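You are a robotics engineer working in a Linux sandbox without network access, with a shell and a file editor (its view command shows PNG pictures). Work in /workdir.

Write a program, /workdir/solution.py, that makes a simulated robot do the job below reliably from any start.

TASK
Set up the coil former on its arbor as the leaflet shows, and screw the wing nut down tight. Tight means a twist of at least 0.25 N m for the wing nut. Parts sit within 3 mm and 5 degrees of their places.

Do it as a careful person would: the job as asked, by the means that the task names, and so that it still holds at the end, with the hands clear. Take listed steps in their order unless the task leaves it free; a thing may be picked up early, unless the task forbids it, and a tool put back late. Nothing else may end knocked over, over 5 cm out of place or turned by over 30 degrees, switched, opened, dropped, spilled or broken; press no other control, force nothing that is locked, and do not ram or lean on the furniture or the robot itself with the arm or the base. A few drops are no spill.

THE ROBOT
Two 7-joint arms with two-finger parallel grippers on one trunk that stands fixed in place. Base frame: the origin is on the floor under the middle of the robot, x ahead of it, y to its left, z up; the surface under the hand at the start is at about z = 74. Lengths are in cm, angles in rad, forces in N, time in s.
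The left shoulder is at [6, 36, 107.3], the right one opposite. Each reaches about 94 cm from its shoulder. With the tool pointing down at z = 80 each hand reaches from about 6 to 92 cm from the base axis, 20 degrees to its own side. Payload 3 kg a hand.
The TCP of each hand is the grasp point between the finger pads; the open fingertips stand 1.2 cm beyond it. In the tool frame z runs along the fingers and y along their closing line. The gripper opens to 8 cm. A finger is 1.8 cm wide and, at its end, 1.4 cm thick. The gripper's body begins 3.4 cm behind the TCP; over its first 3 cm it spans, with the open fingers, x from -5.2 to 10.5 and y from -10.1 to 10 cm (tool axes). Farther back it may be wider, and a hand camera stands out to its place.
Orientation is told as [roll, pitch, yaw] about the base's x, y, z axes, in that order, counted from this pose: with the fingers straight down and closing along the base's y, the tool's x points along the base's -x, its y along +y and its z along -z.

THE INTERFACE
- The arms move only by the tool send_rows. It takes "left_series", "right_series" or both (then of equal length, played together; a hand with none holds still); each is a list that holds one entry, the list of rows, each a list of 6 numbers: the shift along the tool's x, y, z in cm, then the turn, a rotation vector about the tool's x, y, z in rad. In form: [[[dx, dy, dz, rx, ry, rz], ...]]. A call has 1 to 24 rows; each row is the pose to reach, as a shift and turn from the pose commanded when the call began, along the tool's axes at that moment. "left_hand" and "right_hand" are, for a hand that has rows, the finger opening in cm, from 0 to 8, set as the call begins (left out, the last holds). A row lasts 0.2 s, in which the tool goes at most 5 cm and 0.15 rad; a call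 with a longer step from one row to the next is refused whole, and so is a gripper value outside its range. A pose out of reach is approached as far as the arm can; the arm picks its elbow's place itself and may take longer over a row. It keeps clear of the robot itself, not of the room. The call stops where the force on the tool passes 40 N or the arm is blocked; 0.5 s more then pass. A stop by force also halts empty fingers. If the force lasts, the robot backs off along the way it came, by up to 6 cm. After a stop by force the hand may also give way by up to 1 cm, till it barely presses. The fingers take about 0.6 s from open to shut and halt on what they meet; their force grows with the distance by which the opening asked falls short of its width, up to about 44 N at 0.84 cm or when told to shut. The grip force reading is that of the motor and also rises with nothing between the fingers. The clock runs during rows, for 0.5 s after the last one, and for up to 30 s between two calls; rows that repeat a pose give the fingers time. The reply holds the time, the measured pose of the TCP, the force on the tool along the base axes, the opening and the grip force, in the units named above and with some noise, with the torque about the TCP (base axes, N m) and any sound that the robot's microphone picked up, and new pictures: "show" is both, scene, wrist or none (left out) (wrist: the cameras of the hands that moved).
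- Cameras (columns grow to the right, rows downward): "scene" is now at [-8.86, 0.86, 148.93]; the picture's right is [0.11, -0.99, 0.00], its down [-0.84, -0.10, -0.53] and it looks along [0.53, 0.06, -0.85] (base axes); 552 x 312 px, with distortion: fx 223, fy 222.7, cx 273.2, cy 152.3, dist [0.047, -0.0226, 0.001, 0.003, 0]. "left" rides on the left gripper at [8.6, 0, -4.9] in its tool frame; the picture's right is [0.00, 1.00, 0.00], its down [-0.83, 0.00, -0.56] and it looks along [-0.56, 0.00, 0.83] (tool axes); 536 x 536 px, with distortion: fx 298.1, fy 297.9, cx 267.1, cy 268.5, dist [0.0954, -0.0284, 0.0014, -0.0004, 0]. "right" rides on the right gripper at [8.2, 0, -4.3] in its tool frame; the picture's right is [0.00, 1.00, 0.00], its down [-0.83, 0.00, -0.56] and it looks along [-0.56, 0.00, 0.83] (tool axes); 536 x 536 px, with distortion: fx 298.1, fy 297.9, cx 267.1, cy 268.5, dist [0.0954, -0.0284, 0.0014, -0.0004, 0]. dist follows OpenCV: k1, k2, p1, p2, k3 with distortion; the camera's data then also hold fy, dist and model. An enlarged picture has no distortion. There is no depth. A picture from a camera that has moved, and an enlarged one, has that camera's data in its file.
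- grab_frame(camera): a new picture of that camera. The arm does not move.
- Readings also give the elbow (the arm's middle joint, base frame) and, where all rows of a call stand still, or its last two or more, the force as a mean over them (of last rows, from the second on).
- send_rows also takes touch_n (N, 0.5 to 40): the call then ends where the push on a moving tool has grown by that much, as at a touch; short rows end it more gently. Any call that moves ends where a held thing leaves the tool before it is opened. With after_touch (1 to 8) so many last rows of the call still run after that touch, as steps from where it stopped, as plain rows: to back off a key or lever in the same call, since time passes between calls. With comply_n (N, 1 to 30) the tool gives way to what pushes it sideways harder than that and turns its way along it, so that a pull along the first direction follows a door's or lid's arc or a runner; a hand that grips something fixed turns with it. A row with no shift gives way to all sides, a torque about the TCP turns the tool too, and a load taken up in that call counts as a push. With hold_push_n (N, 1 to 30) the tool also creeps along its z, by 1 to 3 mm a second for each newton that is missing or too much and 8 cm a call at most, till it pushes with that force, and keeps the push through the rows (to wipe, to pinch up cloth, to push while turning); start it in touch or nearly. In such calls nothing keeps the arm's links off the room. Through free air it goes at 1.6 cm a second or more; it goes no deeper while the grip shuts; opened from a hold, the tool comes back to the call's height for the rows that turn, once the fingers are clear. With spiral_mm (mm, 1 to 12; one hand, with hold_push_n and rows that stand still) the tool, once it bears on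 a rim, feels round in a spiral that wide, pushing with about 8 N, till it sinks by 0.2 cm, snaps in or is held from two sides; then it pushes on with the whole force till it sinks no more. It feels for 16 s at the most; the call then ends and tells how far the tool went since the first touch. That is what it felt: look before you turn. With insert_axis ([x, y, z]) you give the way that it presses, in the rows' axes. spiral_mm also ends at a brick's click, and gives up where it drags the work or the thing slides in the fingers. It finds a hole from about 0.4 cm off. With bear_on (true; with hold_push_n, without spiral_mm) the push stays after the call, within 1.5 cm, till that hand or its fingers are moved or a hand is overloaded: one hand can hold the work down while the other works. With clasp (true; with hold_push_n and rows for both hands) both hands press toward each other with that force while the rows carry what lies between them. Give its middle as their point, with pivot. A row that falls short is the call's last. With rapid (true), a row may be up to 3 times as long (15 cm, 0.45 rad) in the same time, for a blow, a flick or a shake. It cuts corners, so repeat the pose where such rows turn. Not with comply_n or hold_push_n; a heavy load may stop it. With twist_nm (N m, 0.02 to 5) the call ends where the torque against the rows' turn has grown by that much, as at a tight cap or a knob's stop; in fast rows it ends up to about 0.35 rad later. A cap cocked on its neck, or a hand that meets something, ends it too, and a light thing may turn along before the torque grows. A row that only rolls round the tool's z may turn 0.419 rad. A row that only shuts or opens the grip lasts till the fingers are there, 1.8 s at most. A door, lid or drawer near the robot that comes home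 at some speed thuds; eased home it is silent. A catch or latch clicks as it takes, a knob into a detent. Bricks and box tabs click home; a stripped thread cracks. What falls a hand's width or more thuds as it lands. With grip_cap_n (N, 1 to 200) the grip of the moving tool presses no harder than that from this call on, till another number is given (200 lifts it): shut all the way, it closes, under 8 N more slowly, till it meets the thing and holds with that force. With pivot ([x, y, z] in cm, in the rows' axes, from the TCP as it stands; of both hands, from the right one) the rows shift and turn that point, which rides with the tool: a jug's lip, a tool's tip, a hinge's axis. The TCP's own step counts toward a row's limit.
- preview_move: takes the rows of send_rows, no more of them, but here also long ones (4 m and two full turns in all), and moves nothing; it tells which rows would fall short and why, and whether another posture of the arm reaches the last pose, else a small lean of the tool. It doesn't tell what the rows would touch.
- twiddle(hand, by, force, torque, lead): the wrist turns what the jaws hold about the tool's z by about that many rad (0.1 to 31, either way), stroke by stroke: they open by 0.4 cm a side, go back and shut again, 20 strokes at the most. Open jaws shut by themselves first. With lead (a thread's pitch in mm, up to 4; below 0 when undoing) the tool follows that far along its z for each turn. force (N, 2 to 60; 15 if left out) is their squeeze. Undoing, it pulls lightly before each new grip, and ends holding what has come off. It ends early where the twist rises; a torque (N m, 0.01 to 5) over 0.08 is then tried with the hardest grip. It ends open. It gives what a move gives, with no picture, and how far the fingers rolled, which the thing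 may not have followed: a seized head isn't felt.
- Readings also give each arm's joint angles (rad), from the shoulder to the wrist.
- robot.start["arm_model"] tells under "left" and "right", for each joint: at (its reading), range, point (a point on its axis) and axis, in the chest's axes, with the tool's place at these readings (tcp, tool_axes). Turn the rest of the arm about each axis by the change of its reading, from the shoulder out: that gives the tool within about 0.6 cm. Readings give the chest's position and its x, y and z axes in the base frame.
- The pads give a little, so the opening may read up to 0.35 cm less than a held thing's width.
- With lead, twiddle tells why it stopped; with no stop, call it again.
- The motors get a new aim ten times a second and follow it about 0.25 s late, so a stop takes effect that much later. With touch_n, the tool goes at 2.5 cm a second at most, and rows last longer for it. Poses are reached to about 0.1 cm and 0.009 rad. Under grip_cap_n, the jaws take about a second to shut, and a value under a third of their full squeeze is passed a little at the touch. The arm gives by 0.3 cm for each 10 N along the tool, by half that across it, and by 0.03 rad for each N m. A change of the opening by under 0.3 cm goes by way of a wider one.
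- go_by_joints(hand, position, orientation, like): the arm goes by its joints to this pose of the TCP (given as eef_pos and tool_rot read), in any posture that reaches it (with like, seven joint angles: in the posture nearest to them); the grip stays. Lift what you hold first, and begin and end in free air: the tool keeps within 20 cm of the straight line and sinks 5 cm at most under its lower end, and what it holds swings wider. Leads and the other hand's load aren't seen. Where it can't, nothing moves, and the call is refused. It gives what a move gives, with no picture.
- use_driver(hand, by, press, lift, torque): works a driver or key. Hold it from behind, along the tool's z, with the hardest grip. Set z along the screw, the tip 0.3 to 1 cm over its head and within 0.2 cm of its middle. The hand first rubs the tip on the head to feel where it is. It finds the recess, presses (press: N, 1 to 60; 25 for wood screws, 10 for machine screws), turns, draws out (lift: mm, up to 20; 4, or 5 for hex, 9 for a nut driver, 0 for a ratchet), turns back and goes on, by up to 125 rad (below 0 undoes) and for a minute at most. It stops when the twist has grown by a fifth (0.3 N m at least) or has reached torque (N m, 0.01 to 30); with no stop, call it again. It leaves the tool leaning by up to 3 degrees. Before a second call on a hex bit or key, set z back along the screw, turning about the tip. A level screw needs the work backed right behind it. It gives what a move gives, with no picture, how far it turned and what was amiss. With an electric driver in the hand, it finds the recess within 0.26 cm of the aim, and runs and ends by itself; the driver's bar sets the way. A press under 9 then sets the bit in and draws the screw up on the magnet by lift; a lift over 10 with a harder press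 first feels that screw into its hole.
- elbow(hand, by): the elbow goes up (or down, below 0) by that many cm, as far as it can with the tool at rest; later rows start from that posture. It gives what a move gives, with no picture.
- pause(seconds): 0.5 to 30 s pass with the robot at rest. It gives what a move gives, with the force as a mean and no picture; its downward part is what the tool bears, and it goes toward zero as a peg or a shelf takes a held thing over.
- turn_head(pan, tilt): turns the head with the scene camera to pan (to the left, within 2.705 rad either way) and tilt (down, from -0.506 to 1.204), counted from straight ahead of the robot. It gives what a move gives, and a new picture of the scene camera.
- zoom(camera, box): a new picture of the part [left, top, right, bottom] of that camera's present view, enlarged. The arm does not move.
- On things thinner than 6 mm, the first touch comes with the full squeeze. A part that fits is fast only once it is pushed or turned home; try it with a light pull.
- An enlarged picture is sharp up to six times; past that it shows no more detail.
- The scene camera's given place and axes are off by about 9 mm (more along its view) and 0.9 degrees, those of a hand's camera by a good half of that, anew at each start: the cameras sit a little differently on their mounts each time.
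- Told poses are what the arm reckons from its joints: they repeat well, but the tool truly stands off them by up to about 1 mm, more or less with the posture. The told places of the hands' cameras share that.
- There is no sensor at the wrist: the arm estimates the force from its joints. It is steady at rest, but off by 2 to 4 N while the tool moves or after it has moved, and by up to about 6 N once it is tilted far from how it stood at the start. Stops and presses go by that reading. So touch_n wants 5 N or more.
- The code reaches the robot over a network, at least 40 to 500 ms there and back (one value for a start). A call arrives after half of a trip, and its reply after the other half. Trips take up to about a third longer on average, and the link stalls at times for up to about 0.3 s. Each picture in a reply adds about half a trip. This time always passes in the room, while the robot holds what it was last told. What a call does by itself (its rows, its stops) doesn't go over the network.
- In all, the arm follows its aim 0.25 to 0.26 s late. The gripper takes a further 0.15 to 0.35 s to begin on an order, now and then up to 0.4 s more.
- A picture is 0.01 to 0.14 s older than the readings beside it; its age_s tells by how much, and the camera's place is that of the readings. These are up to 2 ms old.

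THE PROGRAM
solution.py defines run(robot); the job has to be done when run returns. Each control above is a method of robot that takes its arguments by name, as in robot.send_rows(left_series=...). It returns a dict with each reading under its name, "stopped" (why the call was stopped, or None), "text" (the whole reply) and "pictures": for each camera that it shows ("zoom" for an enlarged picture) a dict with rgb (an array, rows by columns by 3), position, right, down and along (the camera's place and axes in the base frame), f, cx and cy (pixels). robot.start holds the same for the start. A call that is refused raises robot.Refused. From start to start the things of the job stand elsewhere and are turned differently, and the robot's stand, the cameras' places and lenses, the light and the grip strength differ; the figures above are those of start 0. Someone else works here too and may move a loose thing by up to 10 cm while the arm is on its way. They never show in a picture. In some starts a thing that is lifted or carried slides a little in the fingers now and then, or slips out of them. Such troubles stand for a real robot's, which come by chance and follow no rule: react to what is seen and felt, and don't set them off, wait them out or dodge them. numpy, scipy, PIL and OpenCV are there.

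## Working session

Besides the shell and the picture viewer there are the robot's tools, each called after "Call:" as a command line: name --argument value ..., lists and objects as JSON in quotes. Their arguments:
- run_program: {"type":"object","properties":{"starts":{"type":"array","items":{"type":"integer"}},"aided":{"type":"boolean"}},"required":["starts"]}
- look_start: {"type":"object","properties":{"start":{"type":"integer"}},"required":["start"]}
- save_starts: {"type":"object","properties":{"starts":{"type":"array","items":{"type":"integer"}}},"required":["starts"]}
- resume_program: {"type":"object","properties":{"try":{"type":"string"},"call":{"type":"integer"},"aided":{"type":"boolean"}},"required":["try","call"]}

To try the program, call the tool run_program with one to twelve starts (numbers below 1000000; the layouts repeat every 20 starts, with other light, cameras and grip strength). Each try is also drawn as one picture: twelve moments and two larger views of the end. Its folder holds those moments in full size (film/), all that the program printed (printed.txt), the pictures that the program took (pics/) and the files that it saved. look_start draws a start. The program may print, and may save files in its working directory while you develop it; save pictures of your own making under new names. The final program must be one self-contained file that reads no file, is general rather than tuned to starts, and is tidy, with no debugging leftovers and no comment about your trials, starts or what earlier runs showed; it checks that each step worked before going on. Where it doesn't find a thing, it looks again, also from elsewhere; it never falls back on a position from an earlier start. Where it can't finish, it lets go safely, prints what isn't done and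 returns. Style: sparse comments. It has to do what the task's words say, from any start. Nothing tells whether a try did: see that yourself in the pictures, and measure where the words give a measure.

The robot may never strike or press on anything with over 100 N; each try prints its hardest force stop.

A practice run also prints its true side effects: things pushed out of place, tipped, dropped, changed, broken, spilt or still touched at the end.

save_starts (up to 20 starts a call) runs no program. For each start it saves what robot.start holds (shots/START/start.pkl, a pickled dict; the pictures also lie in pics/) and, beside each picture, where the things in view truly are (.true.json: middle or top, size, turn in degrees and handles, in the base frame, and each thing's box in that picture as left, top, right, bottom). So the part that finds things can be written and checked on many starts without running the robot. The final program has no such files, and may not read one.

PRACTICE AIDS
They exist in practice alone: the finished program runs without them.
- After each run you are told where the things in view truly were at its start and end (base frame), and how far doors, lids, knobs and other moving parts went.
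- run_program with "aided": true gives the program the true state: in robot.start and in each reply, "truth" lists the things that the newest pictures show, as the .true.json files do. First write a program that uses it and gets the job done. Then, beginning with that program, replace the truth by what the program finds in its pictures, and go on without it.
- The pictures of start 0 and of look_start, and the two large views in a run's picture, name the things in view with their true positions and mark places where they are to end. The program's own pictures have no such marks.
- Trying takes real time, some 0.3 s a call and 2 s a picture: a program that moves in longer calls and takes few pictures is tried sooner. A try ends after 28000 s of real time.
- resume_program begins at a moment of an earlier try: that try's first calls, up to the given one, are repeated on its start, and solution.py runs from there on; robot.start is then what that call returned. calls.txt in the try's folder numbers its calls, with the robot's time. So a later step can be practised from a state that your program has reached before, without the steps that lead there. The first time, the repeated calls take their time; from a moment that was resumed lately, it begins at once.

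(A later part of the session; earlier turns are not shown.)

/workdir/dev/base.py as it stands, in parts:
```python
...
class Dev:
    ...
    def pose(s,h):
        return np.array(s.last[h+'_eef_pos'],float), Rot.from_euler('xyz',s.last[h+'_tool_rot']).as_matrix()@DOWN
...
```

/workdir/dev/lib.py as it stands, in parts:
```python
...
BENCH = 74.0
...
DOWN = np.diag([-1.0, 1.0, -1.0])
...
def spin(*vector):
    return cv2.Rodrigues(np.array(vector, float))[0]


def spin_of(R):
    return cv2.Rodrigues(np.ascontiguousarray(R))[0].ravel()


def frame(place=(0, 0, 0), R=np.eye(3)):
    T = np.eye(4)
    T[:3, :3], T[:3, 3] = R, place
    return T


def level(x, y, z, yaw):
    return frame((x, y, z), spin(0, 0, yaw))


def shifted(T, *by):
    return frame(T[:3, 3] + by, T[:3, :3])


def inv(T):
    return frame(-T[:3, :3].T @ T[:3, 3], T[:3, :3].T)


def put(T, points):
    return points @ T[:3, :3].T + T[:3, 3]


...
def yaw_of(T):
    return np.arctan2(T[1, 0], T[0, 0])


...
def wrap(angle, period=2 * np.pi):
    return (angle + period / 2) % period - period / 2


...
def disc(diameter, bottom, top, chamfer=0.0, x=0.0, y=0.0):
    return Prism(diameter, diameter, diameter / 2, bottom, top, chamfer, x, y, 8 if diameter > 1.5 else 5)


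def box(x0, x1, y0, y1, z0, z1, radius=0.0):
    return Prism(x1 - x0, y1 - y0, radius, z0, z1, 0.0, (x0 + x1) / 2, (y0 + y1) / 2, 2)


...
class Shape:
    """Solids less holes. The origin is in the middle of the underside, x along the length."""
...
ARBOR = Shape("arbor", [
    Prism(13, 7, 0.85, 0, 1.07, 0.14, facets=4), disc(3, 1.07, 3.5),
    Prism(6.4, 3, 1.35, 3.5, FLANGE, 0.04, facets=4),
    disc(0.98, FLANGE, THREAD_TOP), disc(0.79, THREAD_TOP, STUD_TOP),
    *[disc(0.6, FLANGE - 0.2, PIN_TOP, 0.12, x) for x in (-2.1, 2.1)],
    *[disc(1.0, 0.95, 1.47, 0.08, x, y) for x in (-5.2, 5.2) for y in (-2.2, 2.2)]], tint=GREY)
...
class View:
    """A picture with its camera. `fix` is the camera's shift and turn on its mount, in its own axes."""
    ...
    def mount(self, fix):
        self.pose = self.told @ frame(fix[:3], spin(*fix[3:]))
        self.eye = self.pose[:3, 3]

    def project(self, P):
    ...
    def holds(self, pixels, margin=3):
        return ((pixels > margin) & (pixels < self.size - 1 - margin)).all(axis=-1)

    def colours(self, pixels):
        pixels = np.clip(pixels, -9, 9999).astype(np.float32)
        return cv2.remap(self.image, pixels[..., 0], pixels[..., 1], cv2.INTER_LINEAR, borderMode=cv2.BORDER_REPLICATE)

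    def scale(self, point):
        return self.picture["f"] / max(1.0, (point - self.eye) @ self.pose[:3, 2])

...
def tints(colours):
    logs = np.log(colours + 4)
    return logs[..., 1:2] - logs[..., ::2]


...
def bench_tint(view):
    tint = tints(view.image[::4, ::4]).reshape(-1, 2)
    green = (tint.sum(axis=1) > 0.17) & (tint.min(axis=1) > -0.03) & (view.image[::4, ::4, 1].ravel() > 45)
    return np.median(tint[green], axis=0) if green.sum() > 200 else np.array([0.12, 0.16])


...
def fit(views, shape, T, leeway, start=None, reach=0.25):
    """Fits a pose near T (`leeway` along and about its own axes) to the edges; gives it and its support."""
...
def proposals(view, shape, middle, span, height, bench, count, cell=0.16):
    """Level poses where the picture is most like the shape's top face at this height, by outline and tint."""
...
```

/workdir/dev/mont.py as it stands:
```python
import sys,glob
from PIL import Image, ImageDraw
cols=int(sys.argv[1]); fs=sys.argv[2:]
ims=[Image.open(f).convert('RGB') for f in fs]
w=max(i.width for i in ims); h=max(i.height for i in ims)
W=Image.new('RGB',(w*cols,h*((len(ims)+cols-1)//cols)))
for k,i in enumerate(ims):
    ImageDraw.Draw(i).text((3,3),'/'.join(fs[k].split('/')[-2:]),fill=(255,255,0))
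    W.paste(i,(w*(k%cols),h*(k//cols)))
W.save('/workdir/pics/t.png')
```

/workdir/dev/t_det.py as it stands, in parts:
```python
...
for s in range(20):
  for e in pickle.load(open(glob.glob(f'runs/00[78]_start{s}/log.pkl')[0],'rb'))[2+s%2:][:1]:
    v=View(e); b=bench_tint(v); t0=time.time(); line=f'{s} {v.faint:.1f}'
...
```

Call:
run_program --starts '[0,1,3,7,13,18]' --aided true

```text
start 0: the program crashed; ended at 10 s after 5 calls; force stops 0; side effects: none; picture: runs/009_start0/film.png
truly, at the start (base frame, cm): former cheek middle [29.2, 18.9, 75.9], turned -75.0 degrees; large former block middle [27.2, -18.4, 74.8], turned -7.0 degrees; former cheek middle [37.6, 21.5, 75.9], turned -73.0 degrees; small former block middle [28.3, 3.8, 74.8], turned 55.0 degrees; former cheek middle [46.0, 24.2, 75.9], turned -71.0 degrees; clamp collar middle [53.6, 3.3, 74.5], turned 94.0 degrees; wing nut middle [41.3, -17.9, 75.2], turned -123.0 degrees; coil former leaflet middle [67.2, 3.8, 87.3], turned -91.0 degrees; scrap tray middle [48.5, 43.0, 75.2], turned -90.0 degrees; cheek rest middle [37.6, 21.5, 74.8], turned -73.0 degrees; clutch spindle middle [46.0, 57.3, 79.6], turned -90.0 degrees; gear cover middle [46.0, 59.0, 79.8], turned -90.0 degrees; stripped gear middle [46.0, 59.7, 78.6], turned -90.0 degrees; gearbox leaflet middle [68.3, 59.0, 87.3], turned -90.0 degrees
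truly, at the end (base frame, cm): former cheek middle [29.2, 18.9, 75.9], turned -75.0 degrees; large former block middle [27.2, -18.4, 74.8], turned -7.0 degrees; former cheek middle [37.6, 21.5, 75.9], turned -73.0 degrees; small former block middle [28.3, 3.8, 74.8], turned 55.0 degrees; former cheek middle [46.0, 24.2, 75.9], turned -71.0 degrees; clamp collar middle [53.6, 3.3, 74.5], turned 94.0 degrees; wing nut middle [41.3, -17.9, 75.2], turned -123.0 degrees; gear cover middle [46.0, 59.0, 79.8], turned -90.0 degrees; clutch spindle middle [46.0, 57.3, 79.6], turned -90.0 degrees; stripped gear middle [46.0, 59.7, 78.6], turned -90.0 degrees; scrap tray middle [48.5, 43.0, 75.2], turned -90.0 degrees; new gear middle [47.0, 73.5, 77.0], turned -90.0 degrees; gearbox leaflet middle [68.3, 59.0, 87.3], turned -90.0 degrees
Traceback (most recent call last):
  File "solution.py", line 61, in run
    q=np.array([c['right'],c['down'],c['along']])@(np.array(T[0]['centre'])-c['position'])
                                                            ~^^^
IndexError: list index out of range

start 1: the program crashed; ended at 10 s after 5 calls; force stops 0; side effects: none; picture: runs/009_start1/film.png
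truly, at the start (base frame, cm): former cheek middle [43.9, 28.0, 75.9], turned -84.0 degrees; large former block middle [57.4, -7.9, 74.8], turned 113.0 degrees; former cheek middle [52.6, 29.1, 75.9], turned -82.0 degrees; small former block middle [43.2, 7.4, 74.8], turned 4.0 degrees; former cheek middle [61.3, 30.3, 75.9], turned -80.0 degrees; clamp collar middle [52.5, 3.5, 74.5], turned -82.0 degrees; wing nut middle [47.3, -5.3, 75.2], turned -150.0 degrees; coil former leaflet middle [78.3, 12.1, 87.3], turned -88.0 degrees; cheek rest middle [52.6, 29.1, 74.8], turned -82.0 degrees; scrap tray middle [58.5, 53.0, 75.2], turned -90.0 degrees; clutch spindle middle [56.0, 67.3, 79.6], turned -90.0 degrees; gear cover middle [56.0, 69.0, 79.8], turned -90.0 degrees
truly, at the end (base frame, cm): former cheek middle [43.9, 28.0, 75.9], turned -84.0 degrees; large former block middle [57.4, -7.9, 74.8], turned 113.0 degrees; former cheek middle [52.6, 29.1, 75.9], turned -82.0 degrees; small former block middle [43.2, 7.4, 74.8], turned 4.0 degrees; former cheek middle [61.3, 30.3, 75.9], turned -80.0 degrees; clamp collar middle [52.5, 3.5, 74.5], turned -82.0 degrees; wing nut middle [47.3, -5.3, 75.2], turned -150.0 degrees; clutch spindle middle [56.0, 67.3, 79.6], turned -90.0 degrees; gear cover middle [56.0, 69.0, 79.8], turned -90.0 degrees; scrap tray middle [58.5, 53.0, 75.2], turned -90.0 degrees; stripped gear middle [56.0, 69.7, 78.6], turned -90.0 degrees
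Traceback (most recent call last):
  File "solution.py", line 61, in run
    q=np.array([c['right'],c['down'],c['along']])@(np.array(T[0]['centre'])-c['position'])
                                                            ~^^^
IndexError: list index out of range

start 3: the program crashed; ended at 10 s after 5 calls; force stops 0; side effects: none; picture: runs/009_start3/film.png
truly, at the start (base frame, cm): former cheek middle [33.7, 24.5, 75.9], turned -78.0 degrees; large former block middle [46.9, -11.8, 74.8], turned -77.0 degrees; former cheek middle [42.3, 26.7, 75.9], turned -76.0 degrees; small former block middle [27.4, 9.9, 74.8], turned 114.0 degrees; former cheek middle [50.8, 28.8, 75.9], turned -74.0 degrees; clamp collar middle [41.0, -1.9, 74.5], turned 91.0 degrees; wing nut middle [35.2, -6.0, 75.2], turned -91.0 degrees; coil former leaflet middle [67.5, 9.3, 87.3], turned -91.0 degrees; clutch spindle middle [46.0, 62.3, 79.6], turned -90.0 degrees; scrap tray middle [48.5, 48.0, 75.2], turned -90.0 degrees; gear cover middle [46.0, 64.0, 79.8], turned -90.0 degrees; stripped gear middle [46.0, 64.7, 78.6], turned -90.0 degrees; cheek rest middle [42.3, 26.7, 74.8], turned -76.0 degrees; gearbox leaflet middle [68.3, 64.0, 87.3], turned -90.0 degrees; new gear middle [47.0, 78.5, 77.0], turned -90.0 degrees; gear block middle [47.0, 78.5, 74.9], turned -90.0 degrees
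truly, at the end (base frame, cm): former cheek middle [33.7, 24.5, 75.9], turned -78.0 degrees; large former block middle [46.9, -11.8, 74.8], turned -77.0 degrees; former cheek middle [42.3, 26.7, 75.9], turned -76.0 degrees; small former block middle [27.4, 9.9, 74.8], turned 114.0 degrees; former cheek middle [50.8, 28.8, 75.9], turned -74.0 degrees; clamp collar middle [41.0, -1.9, 74.5], turned 91.0 degrees; wing nut middle [35.2, -6.0, 75.2], turned -91.0 degrees; clutch spindle middle [46.0, 62.3, 79.6], turned -90.0 degrees; gear cover middle [46.0, 64.0, 79.8], turned -90.0 degrees; stripped gear middle [46.0, 64.7, 78.6], turned -90.0 degrees; scrap tray middle [48.5, 48.0, 75.2], turned -90.0 degrees; cheek rest middle [42.3, 26.7, 74.8], turned -76.0 degrees
Traceback (most recent call last):
  File "solution.py", line 61, in run
    q=np.array([c['right'],c['down'],c['along']])@(np.array(T[0]['centre'])-c['position'])
                                                            ~^^^
IndexError: list index out of range

start 7: the program crashed; ended at 11 s after 5 calls; force stops 0; side effects: none; picture: runs/009_start7/film.png
truly, at the start (base frame, cm): former cheek middle [32.8, 16.8, 75.9], turned -92.0 degrees; large former block middle [46.2, -23.9, 74.8], turned 178.0 degrees; former cheek middle [41.6, 16.8, 75.9], turned -90.0 degrees; small former block middle [46.8, -15.7, 74.8], turned -29.0 degrees; former cheek middle [50.4, 16.8, 75.9], turned -88.0 degrees; clamp collar middle [57.8, -13.5, 74.5], turned 40.0 degrees; wing nut middle [37.2, -15.8, 75.2], turned -125.0 degrees; scrap tray middle [53.5, 38.0, 75.2], turned -90.0 degrees; clutch spindle middle [51.0, 52.3, 79.6], turned -90.0 degrees; cheek rest middle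 [41.6, 16.8, 74.8], turned -90.0 degrees; gear cover middle [51.0, 54.0, 79.8], turned -90.0 degrees; stripped gear middle [51.0, 54.7, 78.6], turned -90.0 degrees; coil former leaflet middle [72.4, 0.5, 87.3], turned -89.0 degrees; gearbox leaflet middle [73.4, 54.0, 87.3], turned -90.0 degrees
truly, at the end (base frame, cm): former cheek middle [32.8, 16.8, 75.9], turned -92.0 degrees; large former block middle [46.2, -23.9, 74.8], turned 178.0 degrees; former cheek middle [41.6, 16.8, 75.9], turned -90.0 degrees; small former block middle [46.8, -15.7, 74.8], turned -29.0 degrees; former cheek middle [50.4, 16.8, 75.9], turned -88.0 degrees; clamp collar middle [57.8, -13.5, 74.5], turned 40.0 degrees; wing nut middle [37.2, -15.8, 75.2], turned -125.0 degrees; gear cover middle [51.0, 54.0, 79.8], turned -90.0 degrees; clutch spindle middle [51.0, 52.3, 79.6], turned -90.0 degrees; stripped gear middle [51.0, 54.7, 78.6], turned -90.0 degrees; new gear middle [52.0, 68.5, 77.0], turned -90.0 degrees; scrap tray middle [53.5, 38.0, 75.2], turned -90.0 degrees; gear block middle [52.0, 68.5, 74.9], turned -90.0 degrees
Traceback (most recent call last):
  File "solution.py", line 61, in run
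    q=np.array([c['right'],c['down'],c['along']])@(np.array(T[0]['centre'])-c['position'])
                                                            ~^^^
IndexError: list index out of range

start 13: the program crashed; ended at 10 s after 5 calls; force stops 0; side effects: none; picture: runs/009_start13/film.png
truly, at the start (base frame, cm): former cheek middle [54.3, 21.6, 75.9], turned -110.0 degrees; large former block middle [75.9, -19.8, 74.8], turned -116.0 degrees; former cheek middle [62.6, 18.9, 75.9], turned -108.0 degrees; small former block middle [57.4, -5.5, 74.8], turned -134.0 degrees; former cheek middle [71.0, 16.1, 75.9], turned -106.0 degrees; clamp collar middle [60.3, -13.8, 74.5], turned 106.0 degrees; wing nut middle [64.3, -25.1, 75.2], turned -22.0 degrees; clutch spindle middle [71.0, 52.3, 79.6], turned -90.0 degrees; gear cover middle [71.0, 54.0, 79.8], turned -90.0 degrees; stripped gear middle [71.0, 54.7, 78.6], turned -90.0 degrees; scrap tray middle [73.5, 38.0, 75.2], turned -90.0 degrees; cheek rest middle [62.6, 18.9, 74.8], turned -108.0 degrees
truly, at the end (base frame, cm): former cheek middle [54.3, 21.6, 75.9], turned -110.0 degrees; large former block middle [75.9, -19.8, 74.8], turned -116.0 degrees; former cheek middle [62.6, 18.9, 75.9], turned -108.0 degrees; small former block middle [57.4, -5.5, 74.8], turned -134.0 degrees; former cheek middle [71.0, 16.1, 75.9], turned -106.0 degrees; clamp collar middle [60.3, -13.8, 74.5], turned 106.0 degrees; wing nut middle [64.3, -25.1, 75.2], turned -22.0 degrees
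Traceback (most recent call last):
  File "solution.py", line 61, in run
    q=np.array([c['right'],c['down'],c['along']])@(np.array(T[0]['centre'])-c['position'])
                                                            ~^^^
IndexError: list index out of range

start 18: the program crashed; ended at 10 s after 5 calls; force stops 0; side effects: none; picture: runs/009_start18/film.png
truly, at the start (base frame, cm): former cheek middle [62.7, 17.2, 75.9], turned -132.0 degrees; large former block middle [52.5, 8.8, 74.8], turned -45.0 degrees; former cheek middle [69.4, 11.5, 75.9], turned -130.0 degrees; small former block middle [39.0, -4.5, 74.8], turned 116.0 degrees; former cheek middle [76.2, 5.9, 75.9], turned -128.0 degrees; clamp collar middle [60.1, -14.6, 74.5], turned 53.0 degrees; wing nut middle [47.5, -12.2, 75.2], turned 110.0 degrees; coil former leaflet middle [79.2, -15.6, 87.3], turned -134.0 degrees; cheek rest middle [69.4, 11.5, 74.8], turned -130.0 degrees
truly, at the end (base frame, cm): former cheek middle [62.7, 17.2, 75.9], turned -132.0 degrees; large former block middle [52.5, 8.8, 74.8], turned -45.0 degrees; former cheek middle [69.4, 11.5, 75.9], turned -130.0 degrees; small former block middle [39.0, -4.5, 74.8], turned 116.0 degrees; former cheek middle [76.2, 5.9, 75.9], turned -128.0 degrees; clamp collar middle [60.1, -14.6, 74.5], turned 53.0 degrees; wing nut middle [47.5, -12.2, 75.2], turned 110.0 degrees
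Traceback (most recent call last):
  File "solution.py", line 61, in run
    q=np.array([c['right'],c['down'],c['along']])@(np.array(T[0]['centre'])-c['position'])
                                                            ~^^^
IndexError: list index out of range
```

```bash
cd /workdir; python3 dev/mont.py 3 runs/009_start*/scene.png
```

```text
(no output)
```

View /workdir/pics/t.png

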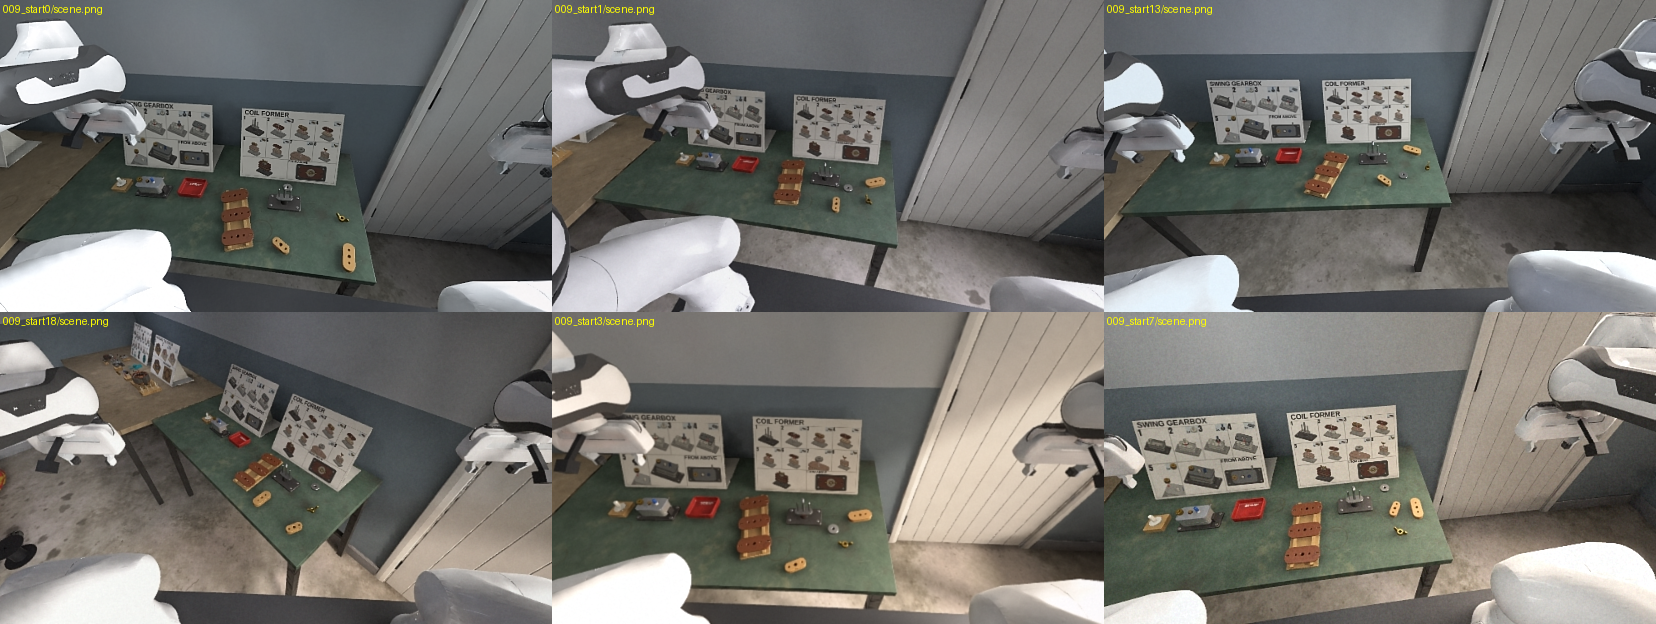

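```bash
cd /workdir; python3 - <<'EOF'
import pickle,numpy as np
np.set_printoptions(precision=4,suppress=True,linewidth=200)
L={e['name']:e for e in pickle.load(open('runs/006_start2/log.pkl','rb'))}
for n in ['f0','own0','arb0']:
    e=L[n]; print(n,{k:v for k,v in e.items() if k not in('rgb','read','truth')})
print(L['arb0']['read'])
s=pickle.load(open('shots/2/start.pkl','rb'))
print(s['arm_model']['right'])
print({k:v for k,v in s['pictures']['right'].items() if k!='rgb'})
EOF
```

```text
f0 {'position': array([ 41.89,  30.81, 101.57]), 'right': array([ 1.    ,  0.0028, -0.0037]), 'down': array([0.0036, 0.0085, 1.    ]), 'along': array([ 0.0028, -1.    ,  0.0085]), 'f': 1792.7, 'cx': 266.3, 'cy': 77.0, 'age_s': 0.038, 'name': 'f0', 'cam': 'zoom', 'hand': 'left'}
own0 {'position': array([ 41.86,   0.56, 109.92]), 'right': array([ 1.    , -0.0002, -0.0009]), 'down': array([ 0.0004, -0.8255,  0.5643]), 'along': array([-0.0008, -0.5643, -0.8255]), 'f': 298.1, 'cx': 267.1, 'cy': 268.5, 'fy': 297.9, 'dist': array([ 0.0954, -0.0284,  0.0014, -0.0004,  0.    ]), 'model': 'radial', 'age_s': 0.047, 'name': 'own0', 'cam': 'right', 'hand': 'right'}
arb0 {'position': array([ 39.4 , -11.03,  95.82]), 'right': array([-0.0009,  1.    ,  0.0029]), 'down': array([ 0.8254, -0.0009,  0.5646]), 'along': array([ 0.5646,  0.0029, -0.8254]), 'f': 665.2, 'cx': 268.1, 'cy': 265.4, 'age_s': 0.028, 'name': 'arb0', 'cam': 'zoom', 'hand': 'right'}
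{'stopped': None, 'time': 33.7, 'left_eef_pos': [45.0, 44.93, 115.09], 'left_tool_rot': [0.004, 0.003, 0.004], 'left_wrist_force': [-0.5, 0.2, 0.9], 'left_ft_torque': [0.07, 0.03, -0.01], 'left_grip_width': 8.0, 'left_gripper_force': 0.1, 'left_joint angles': [0.382, -0.578, -0.497, 2.353, -0.278, 1.321, 0.028], 'left_elbow': [-2.91, 43.82, 137.69], 'right_eef_pos': [48.14, -10.96, 90.94], 'right_tool_rot': [0.003, -0.004, 0.002], 'right_wrist_force': [0.4, -3.1, -0.3], 'right_ft_torque': [0.23, -0.01, -0.04], 'right_grip_width': 7.97, 'right_gripper_force': 0.1, 'right_joint angles': [0.201, 0.096, 0.332, 2.429, -0.052, 0.618, 0.571], 'right_elbow': [16.09, -31.19, 137.99], 'chest position': [-0.01, 0.01, 107.3], 'chest axes': [[1.0, 0.0001, 0.0001], [-0.0001, 1.0, 0.0001], [-0.0001, -0.0001, 1.0]], 'head pan, tilt': [-0.047, 0.935], 'truth': [{'name': 'former cheek', 'centre': [34.8, 9.8, 75.9], 'size': [11.0, 5.4, 0.5], 'yaw': -94.0, 'tilt': 0, 'foot_top_z': [75.7, 76.2]}, {'name': 'large former block', 'centre': [50.6, -36.2, 74.8], 'size': [8.8, 3.8, 1.6], 'yaw': -138.0, 'tilt': 0, 'foot_top_z': [74.0, 75.6]}, {'name': 'former cheek', 'centre': [43.6, 9.4, 75.9], 'size': [11.0, 5.4, 0.5], 'yaw': -92.0, 'tilt': 0, 'foot_top_z': [75.7, 76.2]}, {'name': 'small former block', 'centre': [42.0, -17.3, 74.8], 'size': [6.6, 2.8, 1.6], 'yaw': 46.0, 'tilt': 0, 'foot_top_z': [74.0, 75.6]}, {'name': 'former cheek', 'centre': [52.4, 9.1, 75.9], 'size': [11.0, 5.4, 0.5], 'yaw': -90.0, 'tilt': 0, 'foot_top_z': [75.7, 76.2]}, {'name': 'clamp collar', 'centre': [38.5, -5.6, 74.5], 'size': [3.8, 3.8, 1.0], 'yaw': -14.0, 'tilt': 0, 'foot_top_z': [74.0, 75.0]}, {'name': 'wing nut', 'centre': [47.2, 0.6, 75.2], 'size': [5.0, 2.0, 2.4], 'yaw': 170.0, 'tilt': 0, 'foot_top_z': [74.0, 76.4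]}, {'name': 'coil former leaflet', 'centre': [73.5, -8.3, 87.3], 'size': [42.0, 19.3, 26.5], 'yaw': -92.0, 'tilt': 0, 'foot_top_z': [74.0, 100.5]}, {'name': 'cheek rest', 'centre': [43.6, 9.4, 74.8], 'size': [9.6, 25.0, 1.7], 'yaw': -92.0, 'tilt': 0, 'foot_top_z': [74.0, 75.7]}, {'name': 'gear cover', 'centre': [51.0, 44.0, 79.8], 'size': [9.6, 5.4, 0.8], 'yaw': -90.0, 'tilt': 0, 'foot_top_z': [79.4, 80.2]}, {'name': 'clutch spindle', 'centre': [51.0, 42.3, 79.6], 'size': [2.7, 2.7, 5.9], 'yaw': -90.0, 'tilt': 0, 'foot_top_z': [76.7, 82.6]}, {'name': 'new gear', 'centre': [52.0, 58.5, 77.0], 'size': [3.6, 3.6, 4.8], 'yaw': -90.0, 'tilt': 0, 'foot_top_z': [74.6, 79.4]}, {'name': 'scrap tray', 'centre': [53.5, 28.0, 75.2], 'size': [10.0, 8.5, 2.5], 'yaw': -90.0, 'tilt': 0, 'foot_top_z': [74.0, 76.5]}, {'name': 'gearbox leaflet', 'centre': [73.4, 44.0, 87.3], 'size': [42.0, 19.3, 26.5], 'yaw': -90.0, 'tilt': 0, 'foot_top_z': [74.0, 100.5]}, {'name': 'gear block', 'centre': [52.0, 58.5, 74.9], 'size': [6.0, 6.0, 1.8], 'yaw': -90.0, 'tilt': 0, 'foot_top_z': [74.0, 75.8]}], "right joints allow a turn about the tool's z of": [1.396, -4.189], "left joints allow a turn about the tool's z of": [4.363, -2.269], 'left_mean force': [-0.73, -0.54, 0.79], 'right_mean force': [-0.17, -1.28, 1.26]}
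{'at': [0.15411, -0.10996, 0.09896, 2.10382, 0.01222, 1.14546, 0.24871], 'range': [[-2.86234, 2.86234], [-1.72788, 1.72788], [-2.86234, 2.86234], [0.10472, 3.03687], [-2.86234, 2.86234], [-0.57596, 3.12414], [-3.64774, 2.07694]], 'point': [[6.0, -36.0, 0.0], [6.0, -36.0, 0.0], [2.58, -36.53, 31.41], [10.51, -34.47, 32.31], [47.72, -24.97, 24.05], [47.72, -24.97, 24.05], [56.26, -22.8, 13.36]], 'axis': [[0.0, 0.0, 1.0], [-0.1535, 0.9881, 0.0], [-0.1084, -0.0168, 0.994], [-0.2498, 0.9682, -0.0108], [0.8838, 0.2234, -0.411], [-0.245, 0.9695, 0.0003], [0.0016, 0.0007, -1.0]], 'slides': [False, False, False, False, False, False, False], 'tcp': [56.28, -22.8, 3.36], 'tool_axes': [[-1.0, 0.0013, -0.0016], [0.0013, 1.0, 0.0007], [0.0016, 0.0007, -1.0]]}
{'position': array([ 47.51, -22.85, 115.58]), 'right': array([0.0019, 1.    , 0.0003]), 'down': array([ 0.8264, -0.0018,  0.563 ]), 'along': array([ 0.563 , -0.0008, -0.8265]), 'f': 298.1, 'cx': 267.1, 'cy': 268.5, 'fy': 297.9, 'dist': array([ 0.0954, -0.0284,  0.0014, -0.0004,  0.    ]), 'model': 'radial', 'age_s': 0.03}
```

```bash
cd /workdir; cat > src/c_arm.py <<'EOF'
# ---------------------------------------------------------------- arms

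PALM = [box(-2, 2, -9.6, 9.6, -4.4, -3.4), box(-2.6, 2.6, -10.3, 10.3, -7, -4.4),
        box(-3.2, 3.2, -10.4, 10.4, -10.5, -7), box(-5.4, -3.2, -1.5, 1.5, -8.7, -4.2),
        box(2.5, 8, -0.6, 0.6, -10.5, -7), disc(9.2, -16, -10.5), box(-7.5, 0, -7.5, 0, -16, -10.5, 2.5),
        disc(14, -31, -16)]
FINGERTIP = 1.2


def fingers(opening):
    w = opening / 2
    steps = [(0.9, 1.4, -0.8, FINGERTIP), (1.0, 1.9, -1.6, -0.8), (1.05, 2.5, -3.6, -1.6)]
    return [box(-x, x, *sorted((s * w, s * (w + thick))), z0, z1) for s in (1, -1) for x, thick, z0, z1 in steps]


def tool(place, yaw, pitch=0.0, roll=0.0):
    return frame(place, spin(0, 0, yaw) @ spin(0, pitch, 0) @ spin(roll, 0, 0) @ DOWN)


class Trouble(Exception):
    """A step that did not work out."""


class Arm:
    def __init__(self, robot, side):
        self.robot, self.side = robot, side
        self.sign = 1 if side == "left" else -1
        self.shoulder = np.array([6.0, 36.0 * self.sign, 107.3])
        self.note(robot.start)
        self.lens = View(robot.start["pictures"][side])
        self.mount = inv(self.pose) @ self.lens.told
        self.fix = np.zeros(6)
        self.arbor = None
        self.parked = False

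    def note(self, reply):
        def read(name):
            return np.array(reply[f"{self.side}_{name}"], float)

        self.pose = tool(read("eef_pos"), *read("tool_rot")[::-1])
        self.force, self.torque = read("wrist_force"), read("ft_torque")
        self.opening = float(read("grip_width"))

    @property
    def camera(self):
        return self.mount @ frame(self.fix[:3], spin(*self.fix[3:]))

    def body(self):
        x, _, z = self.camera[:3, 3]
        return PALM + [box(x - 1.7, x + 2.4, -1.7, 1.7, z - 4, z + 0.4)]

    def midway(self, place):
        """The yaw at which the last joint is in the middle of its range."""
        x, y, _ = place - self.shoulder
        return np.arctan2(y, x) - self.sign * np.pi / 4

    def angles(self, T):
        R = T[:3, :3] @ DOWN
        middle = self.midway(T[:3, 3])
        return np.array([middle + wrap(yaw_of(R) - middle), -np.arcsin(R[2, 0]), np.arctan2(R[2, 1], R[2, 2])])

    def strain(self, T):
        """Under 1 where a pose is within the reach of the arm and the turn of its wrist."""
        wrist = T[:3, 3] - 20.7 * T[:3, 2] - self.shoulder
        out = np.hypot(np.linalg.norm(wrist[:2]) - 8.8, wrist[2])
        return max(abs(self.angles(T)[0] - self.midway(T[:3, 3])) / 2.65, out / 70, 22 / out)

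    def rows(self, poses):
        steps = [inv(self.pose) @ T for T in poses]
        return [[float(v) for v in (*T[:3, 3], *spin_of(T[:3, :3]))] for T in steps]

    def send(self, rows, opening=None, **options):
        if opening is not None:
            options[self.side + "_hand"] = float(opening)
        reply = self.robot.send_rows(**{self.side + "_series": [rows]}, **options)
        self.note(reply)
        self.parked = False
        return reply

    def line(self, start, goal, step, turn=0.12):
        a, b = self.angles(start), self.angles(goal)
        shift = goal[:3, 3] - start[:3, 3]
        n = int(max(np.linalg.norm(shift) / step, np.linalg.norm(b - a) / turn)) + 1
        return [tool(start[:3, 3] + shift * k / n, *(a + (b - a) * k / n)) for k in range(1, n + 1)]

    def go(self, goal, step=4.0, opening=None, **options):
        """Moves straight to a pose. Gives why it stopped on the way, or None."""
        for _ in range(8):
            poses = self.line(self.pose, goal, step)
            stopped = self.send(self.rows((poses + [goal])[:22]), opening, **options)["stopped"]
            if stopped or len(poses) <= 22:
                return stopped
        return "out of reach"

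    def rise(self, height, step=3.0):
        if self.pose[2, 3] < height - 0.3:
            self.go(shifted(self.pose, 0, 0, height - self.pose[2, 3]), step)

    def travel(self, goal, over, opening=None):
        """Goes to a pose in free air, crossing no lower than `over`."""
        self.rise(over)
        above = shifted(goal, 0, 0, max(0.0, over - goal[2, 3]))
        stopped = self.go(above, opening=opening)
        if not stopped and above[2, 3] > goal[2, 3]:
            stopped = self.go(goal, 2.5)
        miss = inv(goal) @ self.pose
        if stopped or np.linalg.norm(miss[:3, 3]) > 1.0 or np.linalg.norm(spin_of(miss[:3, :3])) > 0.08:
            raise Trouble(f"the {self.side} hand did not get to its place ({stopped or 'out of reach'})")

    def reaches(self, *poses):
        """Asks the robot whether it can go through these poses."""
        chain = [self.pose, *poses]
        path = [T for a, b in zip(chain, chain[1:]) for T in self.line(a, b, 40, 1.2)]
        try:
            return "fall short" not in self.robot.preview_move(**{self.side + "_series": [self.rows(path)]})["text"]
        except self.robot.Refused:
            return True

    def grip(self, opening, cap=200, rows=5):
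        self.send([[0.0] * 6] * rows, opening, grip_cap_n=cap)
        return self.opening

    def park(self):
        if not self.parked:
            self.rise(BENCH + 37)
            self.go(tool([35, 50 * self.sign, BENCH + 38], 0))
            self.parked = True

    def viewpoint(self, point, distance, yaw, pitch):
        """The pose from which the hand camera looks straight at a point."""
        R = tool((0, 0, 0), yaw, pitch)[:3, :3]
        return frame(point - R @ (self.camera[:3, 3] + distance * self.camera[:3, 2]), R)

    def view(self, picture, blinds=()):
        held = (Shape("fingers", fingers(self.opening)), self.pose)
        return View(picture, self.fix, [held, *blinds])

    def snap(self):
        return self.view(self.robot.grab_frame(camera=self.side)["pictures"][self.side])

    def zoom(self, points, margin=1.0, blinds=()):
        """An enlarged picture that holds these points."""
        self.lens.told = self.pose @ self.mount
        self.lens.mount(self.fix)
        pixels = self.lens.project(points)
        low, high, size = pixels.min(axis=0), pixels.max(axis=0), self.lens.size[0]
        half = np.clip((high - low).max() / 2 + margin * self.lens.scale(points.mean(axis=0)), size / 10, size / 2)
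        middle = np.clip((low + high) / 2, half, size - half)
        reply = self.robot.zoom(camera=self.side, box=[float(v) for v in (*(middle - half), *(middle + half))])
        return self.view(reply["pictures"]["zoom"], blinds)


EOF
cat > dev/t_map.py <<'EOF'
import sys,glob,pickle,time; sys.path.insert(0,'dev')
from lib import *
from PIL import Image
np.set_printoptions(precision=2,suppress=True,linewidth=200)
out={}
def find_foot(view, arbor, bench):
    X,Y=np.meshgrid(np.arange(-16,16.1,0.5),np.arange(5,22,0.1))
    best=(-9,)
    for turn in np.arange(-0.16,0.161,0.01):
        F=arbor@level(0,0,0,turn)
        px=view.project(put(F,np.dstack([X,Y,0*X])))
        c=view.colours(px); shown=view.holds(px)
        bright=np.log(c.sum(axis=2)+12)
        green=np.linalg.norm(tints(c)-bench,axis=2)<0.1
        step=np.clip(bright[6:]-bright[:-6],0,0.4)/0.4*green[:-6]*shown[6:]*shown[:-6]
        sc=step.mean(axis=1)
        k=sc.argmax()
        if sc[k]>best[0]: best=(sc[k],turn,Y[k+3,0])
    return best
for s in range(20):
  res=[]
  for e in pickle.load(open(glob.glob(f'runs/00[78]_start{s}/log.pkl')[0],'rb'))[2:]:
    v=View(e); b=bench_tint(v)
    T,sc=proposals(v,ARBOR,v.eye+[3,0,0],36,BENCH,b,1)[0]
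    if T[0,1]<0: T=T@level(0,0,0,np.pi)
    T,sup=fit([v],ARBOR,T,np.array([1,1,1,.03,.03,.2]),reach=0.5)
    lf=[t for t in e['truth'] if t['name']=='coil former leaflet']
    f=find_foot(v,T,b)
    tr=''
    if lf:
        c=put(inv(T),np.array(lf[0]['centre'])); tr=f"truth d {c[1]-9.65:.2f} x {c[0]:.1f} turn {wrap(np.radians(lf[0]['yaw'])-yaw_of(T),np.pi):.2f}"
    print(s,T[:3,3],f'{np.degrees(yaw_of(T)):.1f} sup {sup:.2f}',np.array(f),tr)
    res.append((T,f))
  out[s]=res
pickle.dump(out,open('dev/arbors.pkl','wb'))
EOF
cat src/a_shapes.py src/b_vision.py src/c_arm.py > dev/lib.py; python3 dev/t_map.py
```

```text
0 [46.39  3.71 72.44] -89.9 sup 0.65 [ 0.92 -0.02 11.6 ] truth d 11.30 x -0.0 turn -0.02
0 [46.34  4.38 73.45] -90.4 sup 0.74 [ 1.   -0.03 12.  ] truth d 11.11 x 0.4 turn -0.01
1 [55.93 13.78 74.55] -90.1 sup 0.76 [ 1.    0.02 12.9 ] truth d 12.74 x 1.7 turn 0.04
1 [55.34 13.95 72.82] -89.7 sup 0.76 [ 1.    0.02 12.8 ] truth d 13.27 x 2.0 turn 0.03
2 [ 51.18 -11.32  73.32] -90.3 sup 0.71 [ 1.   -0.05 13.  ] truth d 12.53 x -3.0 turn -0.03
2 [ 51.46 -11.12  73.33] -90.1 sup 0.74 [ 1.   -0.04 12.9 ] truth d 12.40 x -2.8 turn -0.03
3 [45.32  9.49 73.63] -89.6 sup 0.65 [ 0.69 -0.03 11.9 ] truth d 12.54 x 0.3 turn -0.02
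3 [46.47  9.36 73.72] -90.1 sup 0.74 [ 1.   -0.03 12.  ] truth d 11.48 x -0.0 turn -0.01
4 [45.96  4.3  74.51] -89.1 sup 0.75 [ 1.   -0.03 13.2 ] truth d 13.10 x 3.2 turn -0.03
4 [46.05  3.55 74.14] -90.3 sup 0.78 [ 1.   -0.02 13.4 ] truth d 12.96 x 2.1 turn -0.01
5 [51.51 -5.58 74.67] -89.3 sup 0.68 [ 0.98 -0.05 12.2 ] truth d 11.49 x -1.4 turn -0.05
5 [50.88 -5.58 73.84] -90.1 sup 0.65 [ 0.89 -0.05 11.7 ] truth d 12.16 x -1.7 turn -0.03
6 [51.59  9.26 73.97] -89.9 sup 0.68 [ 1.   -0.03 11.9 ] truth d 11.21 x -1.1 turn -0.02
6 [50.86  8.7  74.37] -90.0 sup 0.72 [ 1.   -0.02 11.9 ] truth d 11.79 x -1.5 turn -0.02
7 [51.36 -1.25 74.15] -90.0 sup 0.64 [ 0.72  0.02 11.9 ] truth d 11.40 x -1.7 turn 0.02
7 [50.5  -1.73 74.07] -89.4 sup 0.72 [ 0.98  0.01 12.  ] truth d 12.19 x -1.9 turn 0.01
8 [51.29  8.64 73.9 ] -90.1 sup 0.72 [ 0.98  0.04 12.5 ] truth d 11.81 x -1.9 turn 0.05
8 [51.19  9.19 73.09] -90.1 sup 0.67 [ 0.98  0.05 12.3 ] truth d 12.05 x -1.5 turn 0.05
9 [46.56 -6.03 74.86] -89.7 sup 0.74 [ 1.   -0.01 12.7 ] truth d 12.00 x -3.2 turn -0.01
9 [46.09 -6.47 72.89] -89.8 sup 0.73 [ 0.99 -0.01 12.7 ] truth d 12.28 x -3.5 turn -0.00
10 [71.55 -1.06 73.62] -90.1 sup 0.75 [ 0.91  0.01 13.3 ] truth d 12.67 x 1.8 turn 0.02
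10 [70.96 -0.31 74.13] -89.9 sup 0.75 [ 0.85  0.   13.6 ] truth d 13.07 x 2.6 turn 0.02
11 [56.33 -1.66 72.62] -89.8 sup 0.72 [ 1.   -0.01 13.4 ] truth d 12.81 x -2.0 turn -0.02
11 [55.82 -1.01 72.8 ] -90.0 sup 0.76 [ 1.   -0.01 13.6 ] truth d 13.30 x -1.6 turn -0.02
12 [56.09  3.8  73.84] -90.1 sup 0.71 [ 0.95 -0.02 11.9 ] truth d 11.97 x -5.5 turn -0.02
12 [56.16  3.05 73.32] -90.0 sup 0.70 [ 0.72 -0.02 12.1 ] truth d 11.91 x -6.2 turn -0.02
13 [70.92 -1.52 74.17] -90.1 sup 0.72 [ 0.8  0.  12.2] truth d 11.92 x -2.5 turn 0.02
13 [70.74 -0.93 73.99] -90.2 sup 0.71 [ 0.98  0.01 11.9 ] truth d 12.08 x -2.1 turn 0.02
14 [46.19 -0.51 73.48] -90.0 sup 0.68 [ 1.   -0.01 12.7 ] truth d 12.68 x 0.4 turn -0.00
14 [45.92 -1.61 73.85] -90.8 sup 0.71 [ 1.  0. 13.] truth d 12.74 x -0.8 turn 0.01
15 [50.61 13.5  73.43] -89.8 sup 0.63 [ 1.   -0.02 10.8 ] truth d 11.16 x 2.3 turn -0.02
15 [51.4  13.7  74.29] -90.2 sup 0.63 [ 1.   -0.03 10.8 ] truth d 10.51 x 2.3 turn -0.01
16 [50.58 -0.62 73.75] -89.9 sup 0.75 [ 0.81 -0.03 11.6 ] truth d 11.76 x 2.4 turn -0.02
16 [50.31 -1.45 73.03] -90.4 sup 0.70 [ 1.   -0.03 11.7 ] truth d 12.02 x 1.5 turn -0.01
17 [56.55 -1.72 74.82] -89.8 sup 0.68 [ 1.   -0.02 13.6 ] truth d 13.16 x -3.6 turn -0.02
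17 [56.28 -1.49 73.38] -89.2 sup 0.73 [ 0.82 -0.01 13.9 ] truth d 13.22 x -3.1 turn -0.03
18 [63.09 -1.66 74.54] -134.3 sup 0.71 [ 1.    0.01 11.5 ] truth d 11.64 x -1.1 turn 0.01
18 [63.16 -2.44 74.16] -135.4 sup 0.70 [ 1.    0.01 11.8 ] truth d 10.95 x -2.1 turn 0.02
19 [46.19 -0.78 73.63] -89.4 sup 0.73 [ 1.   -0.01 12.8 ] truth d 12.49 x 0.4 turn -0.01
19 [45.71 -1.29 73.83] -90.1 sup 0.68 [ 1.   -0.01 13.  ] truth d 12.99 x -0.3 turn 0.00
```

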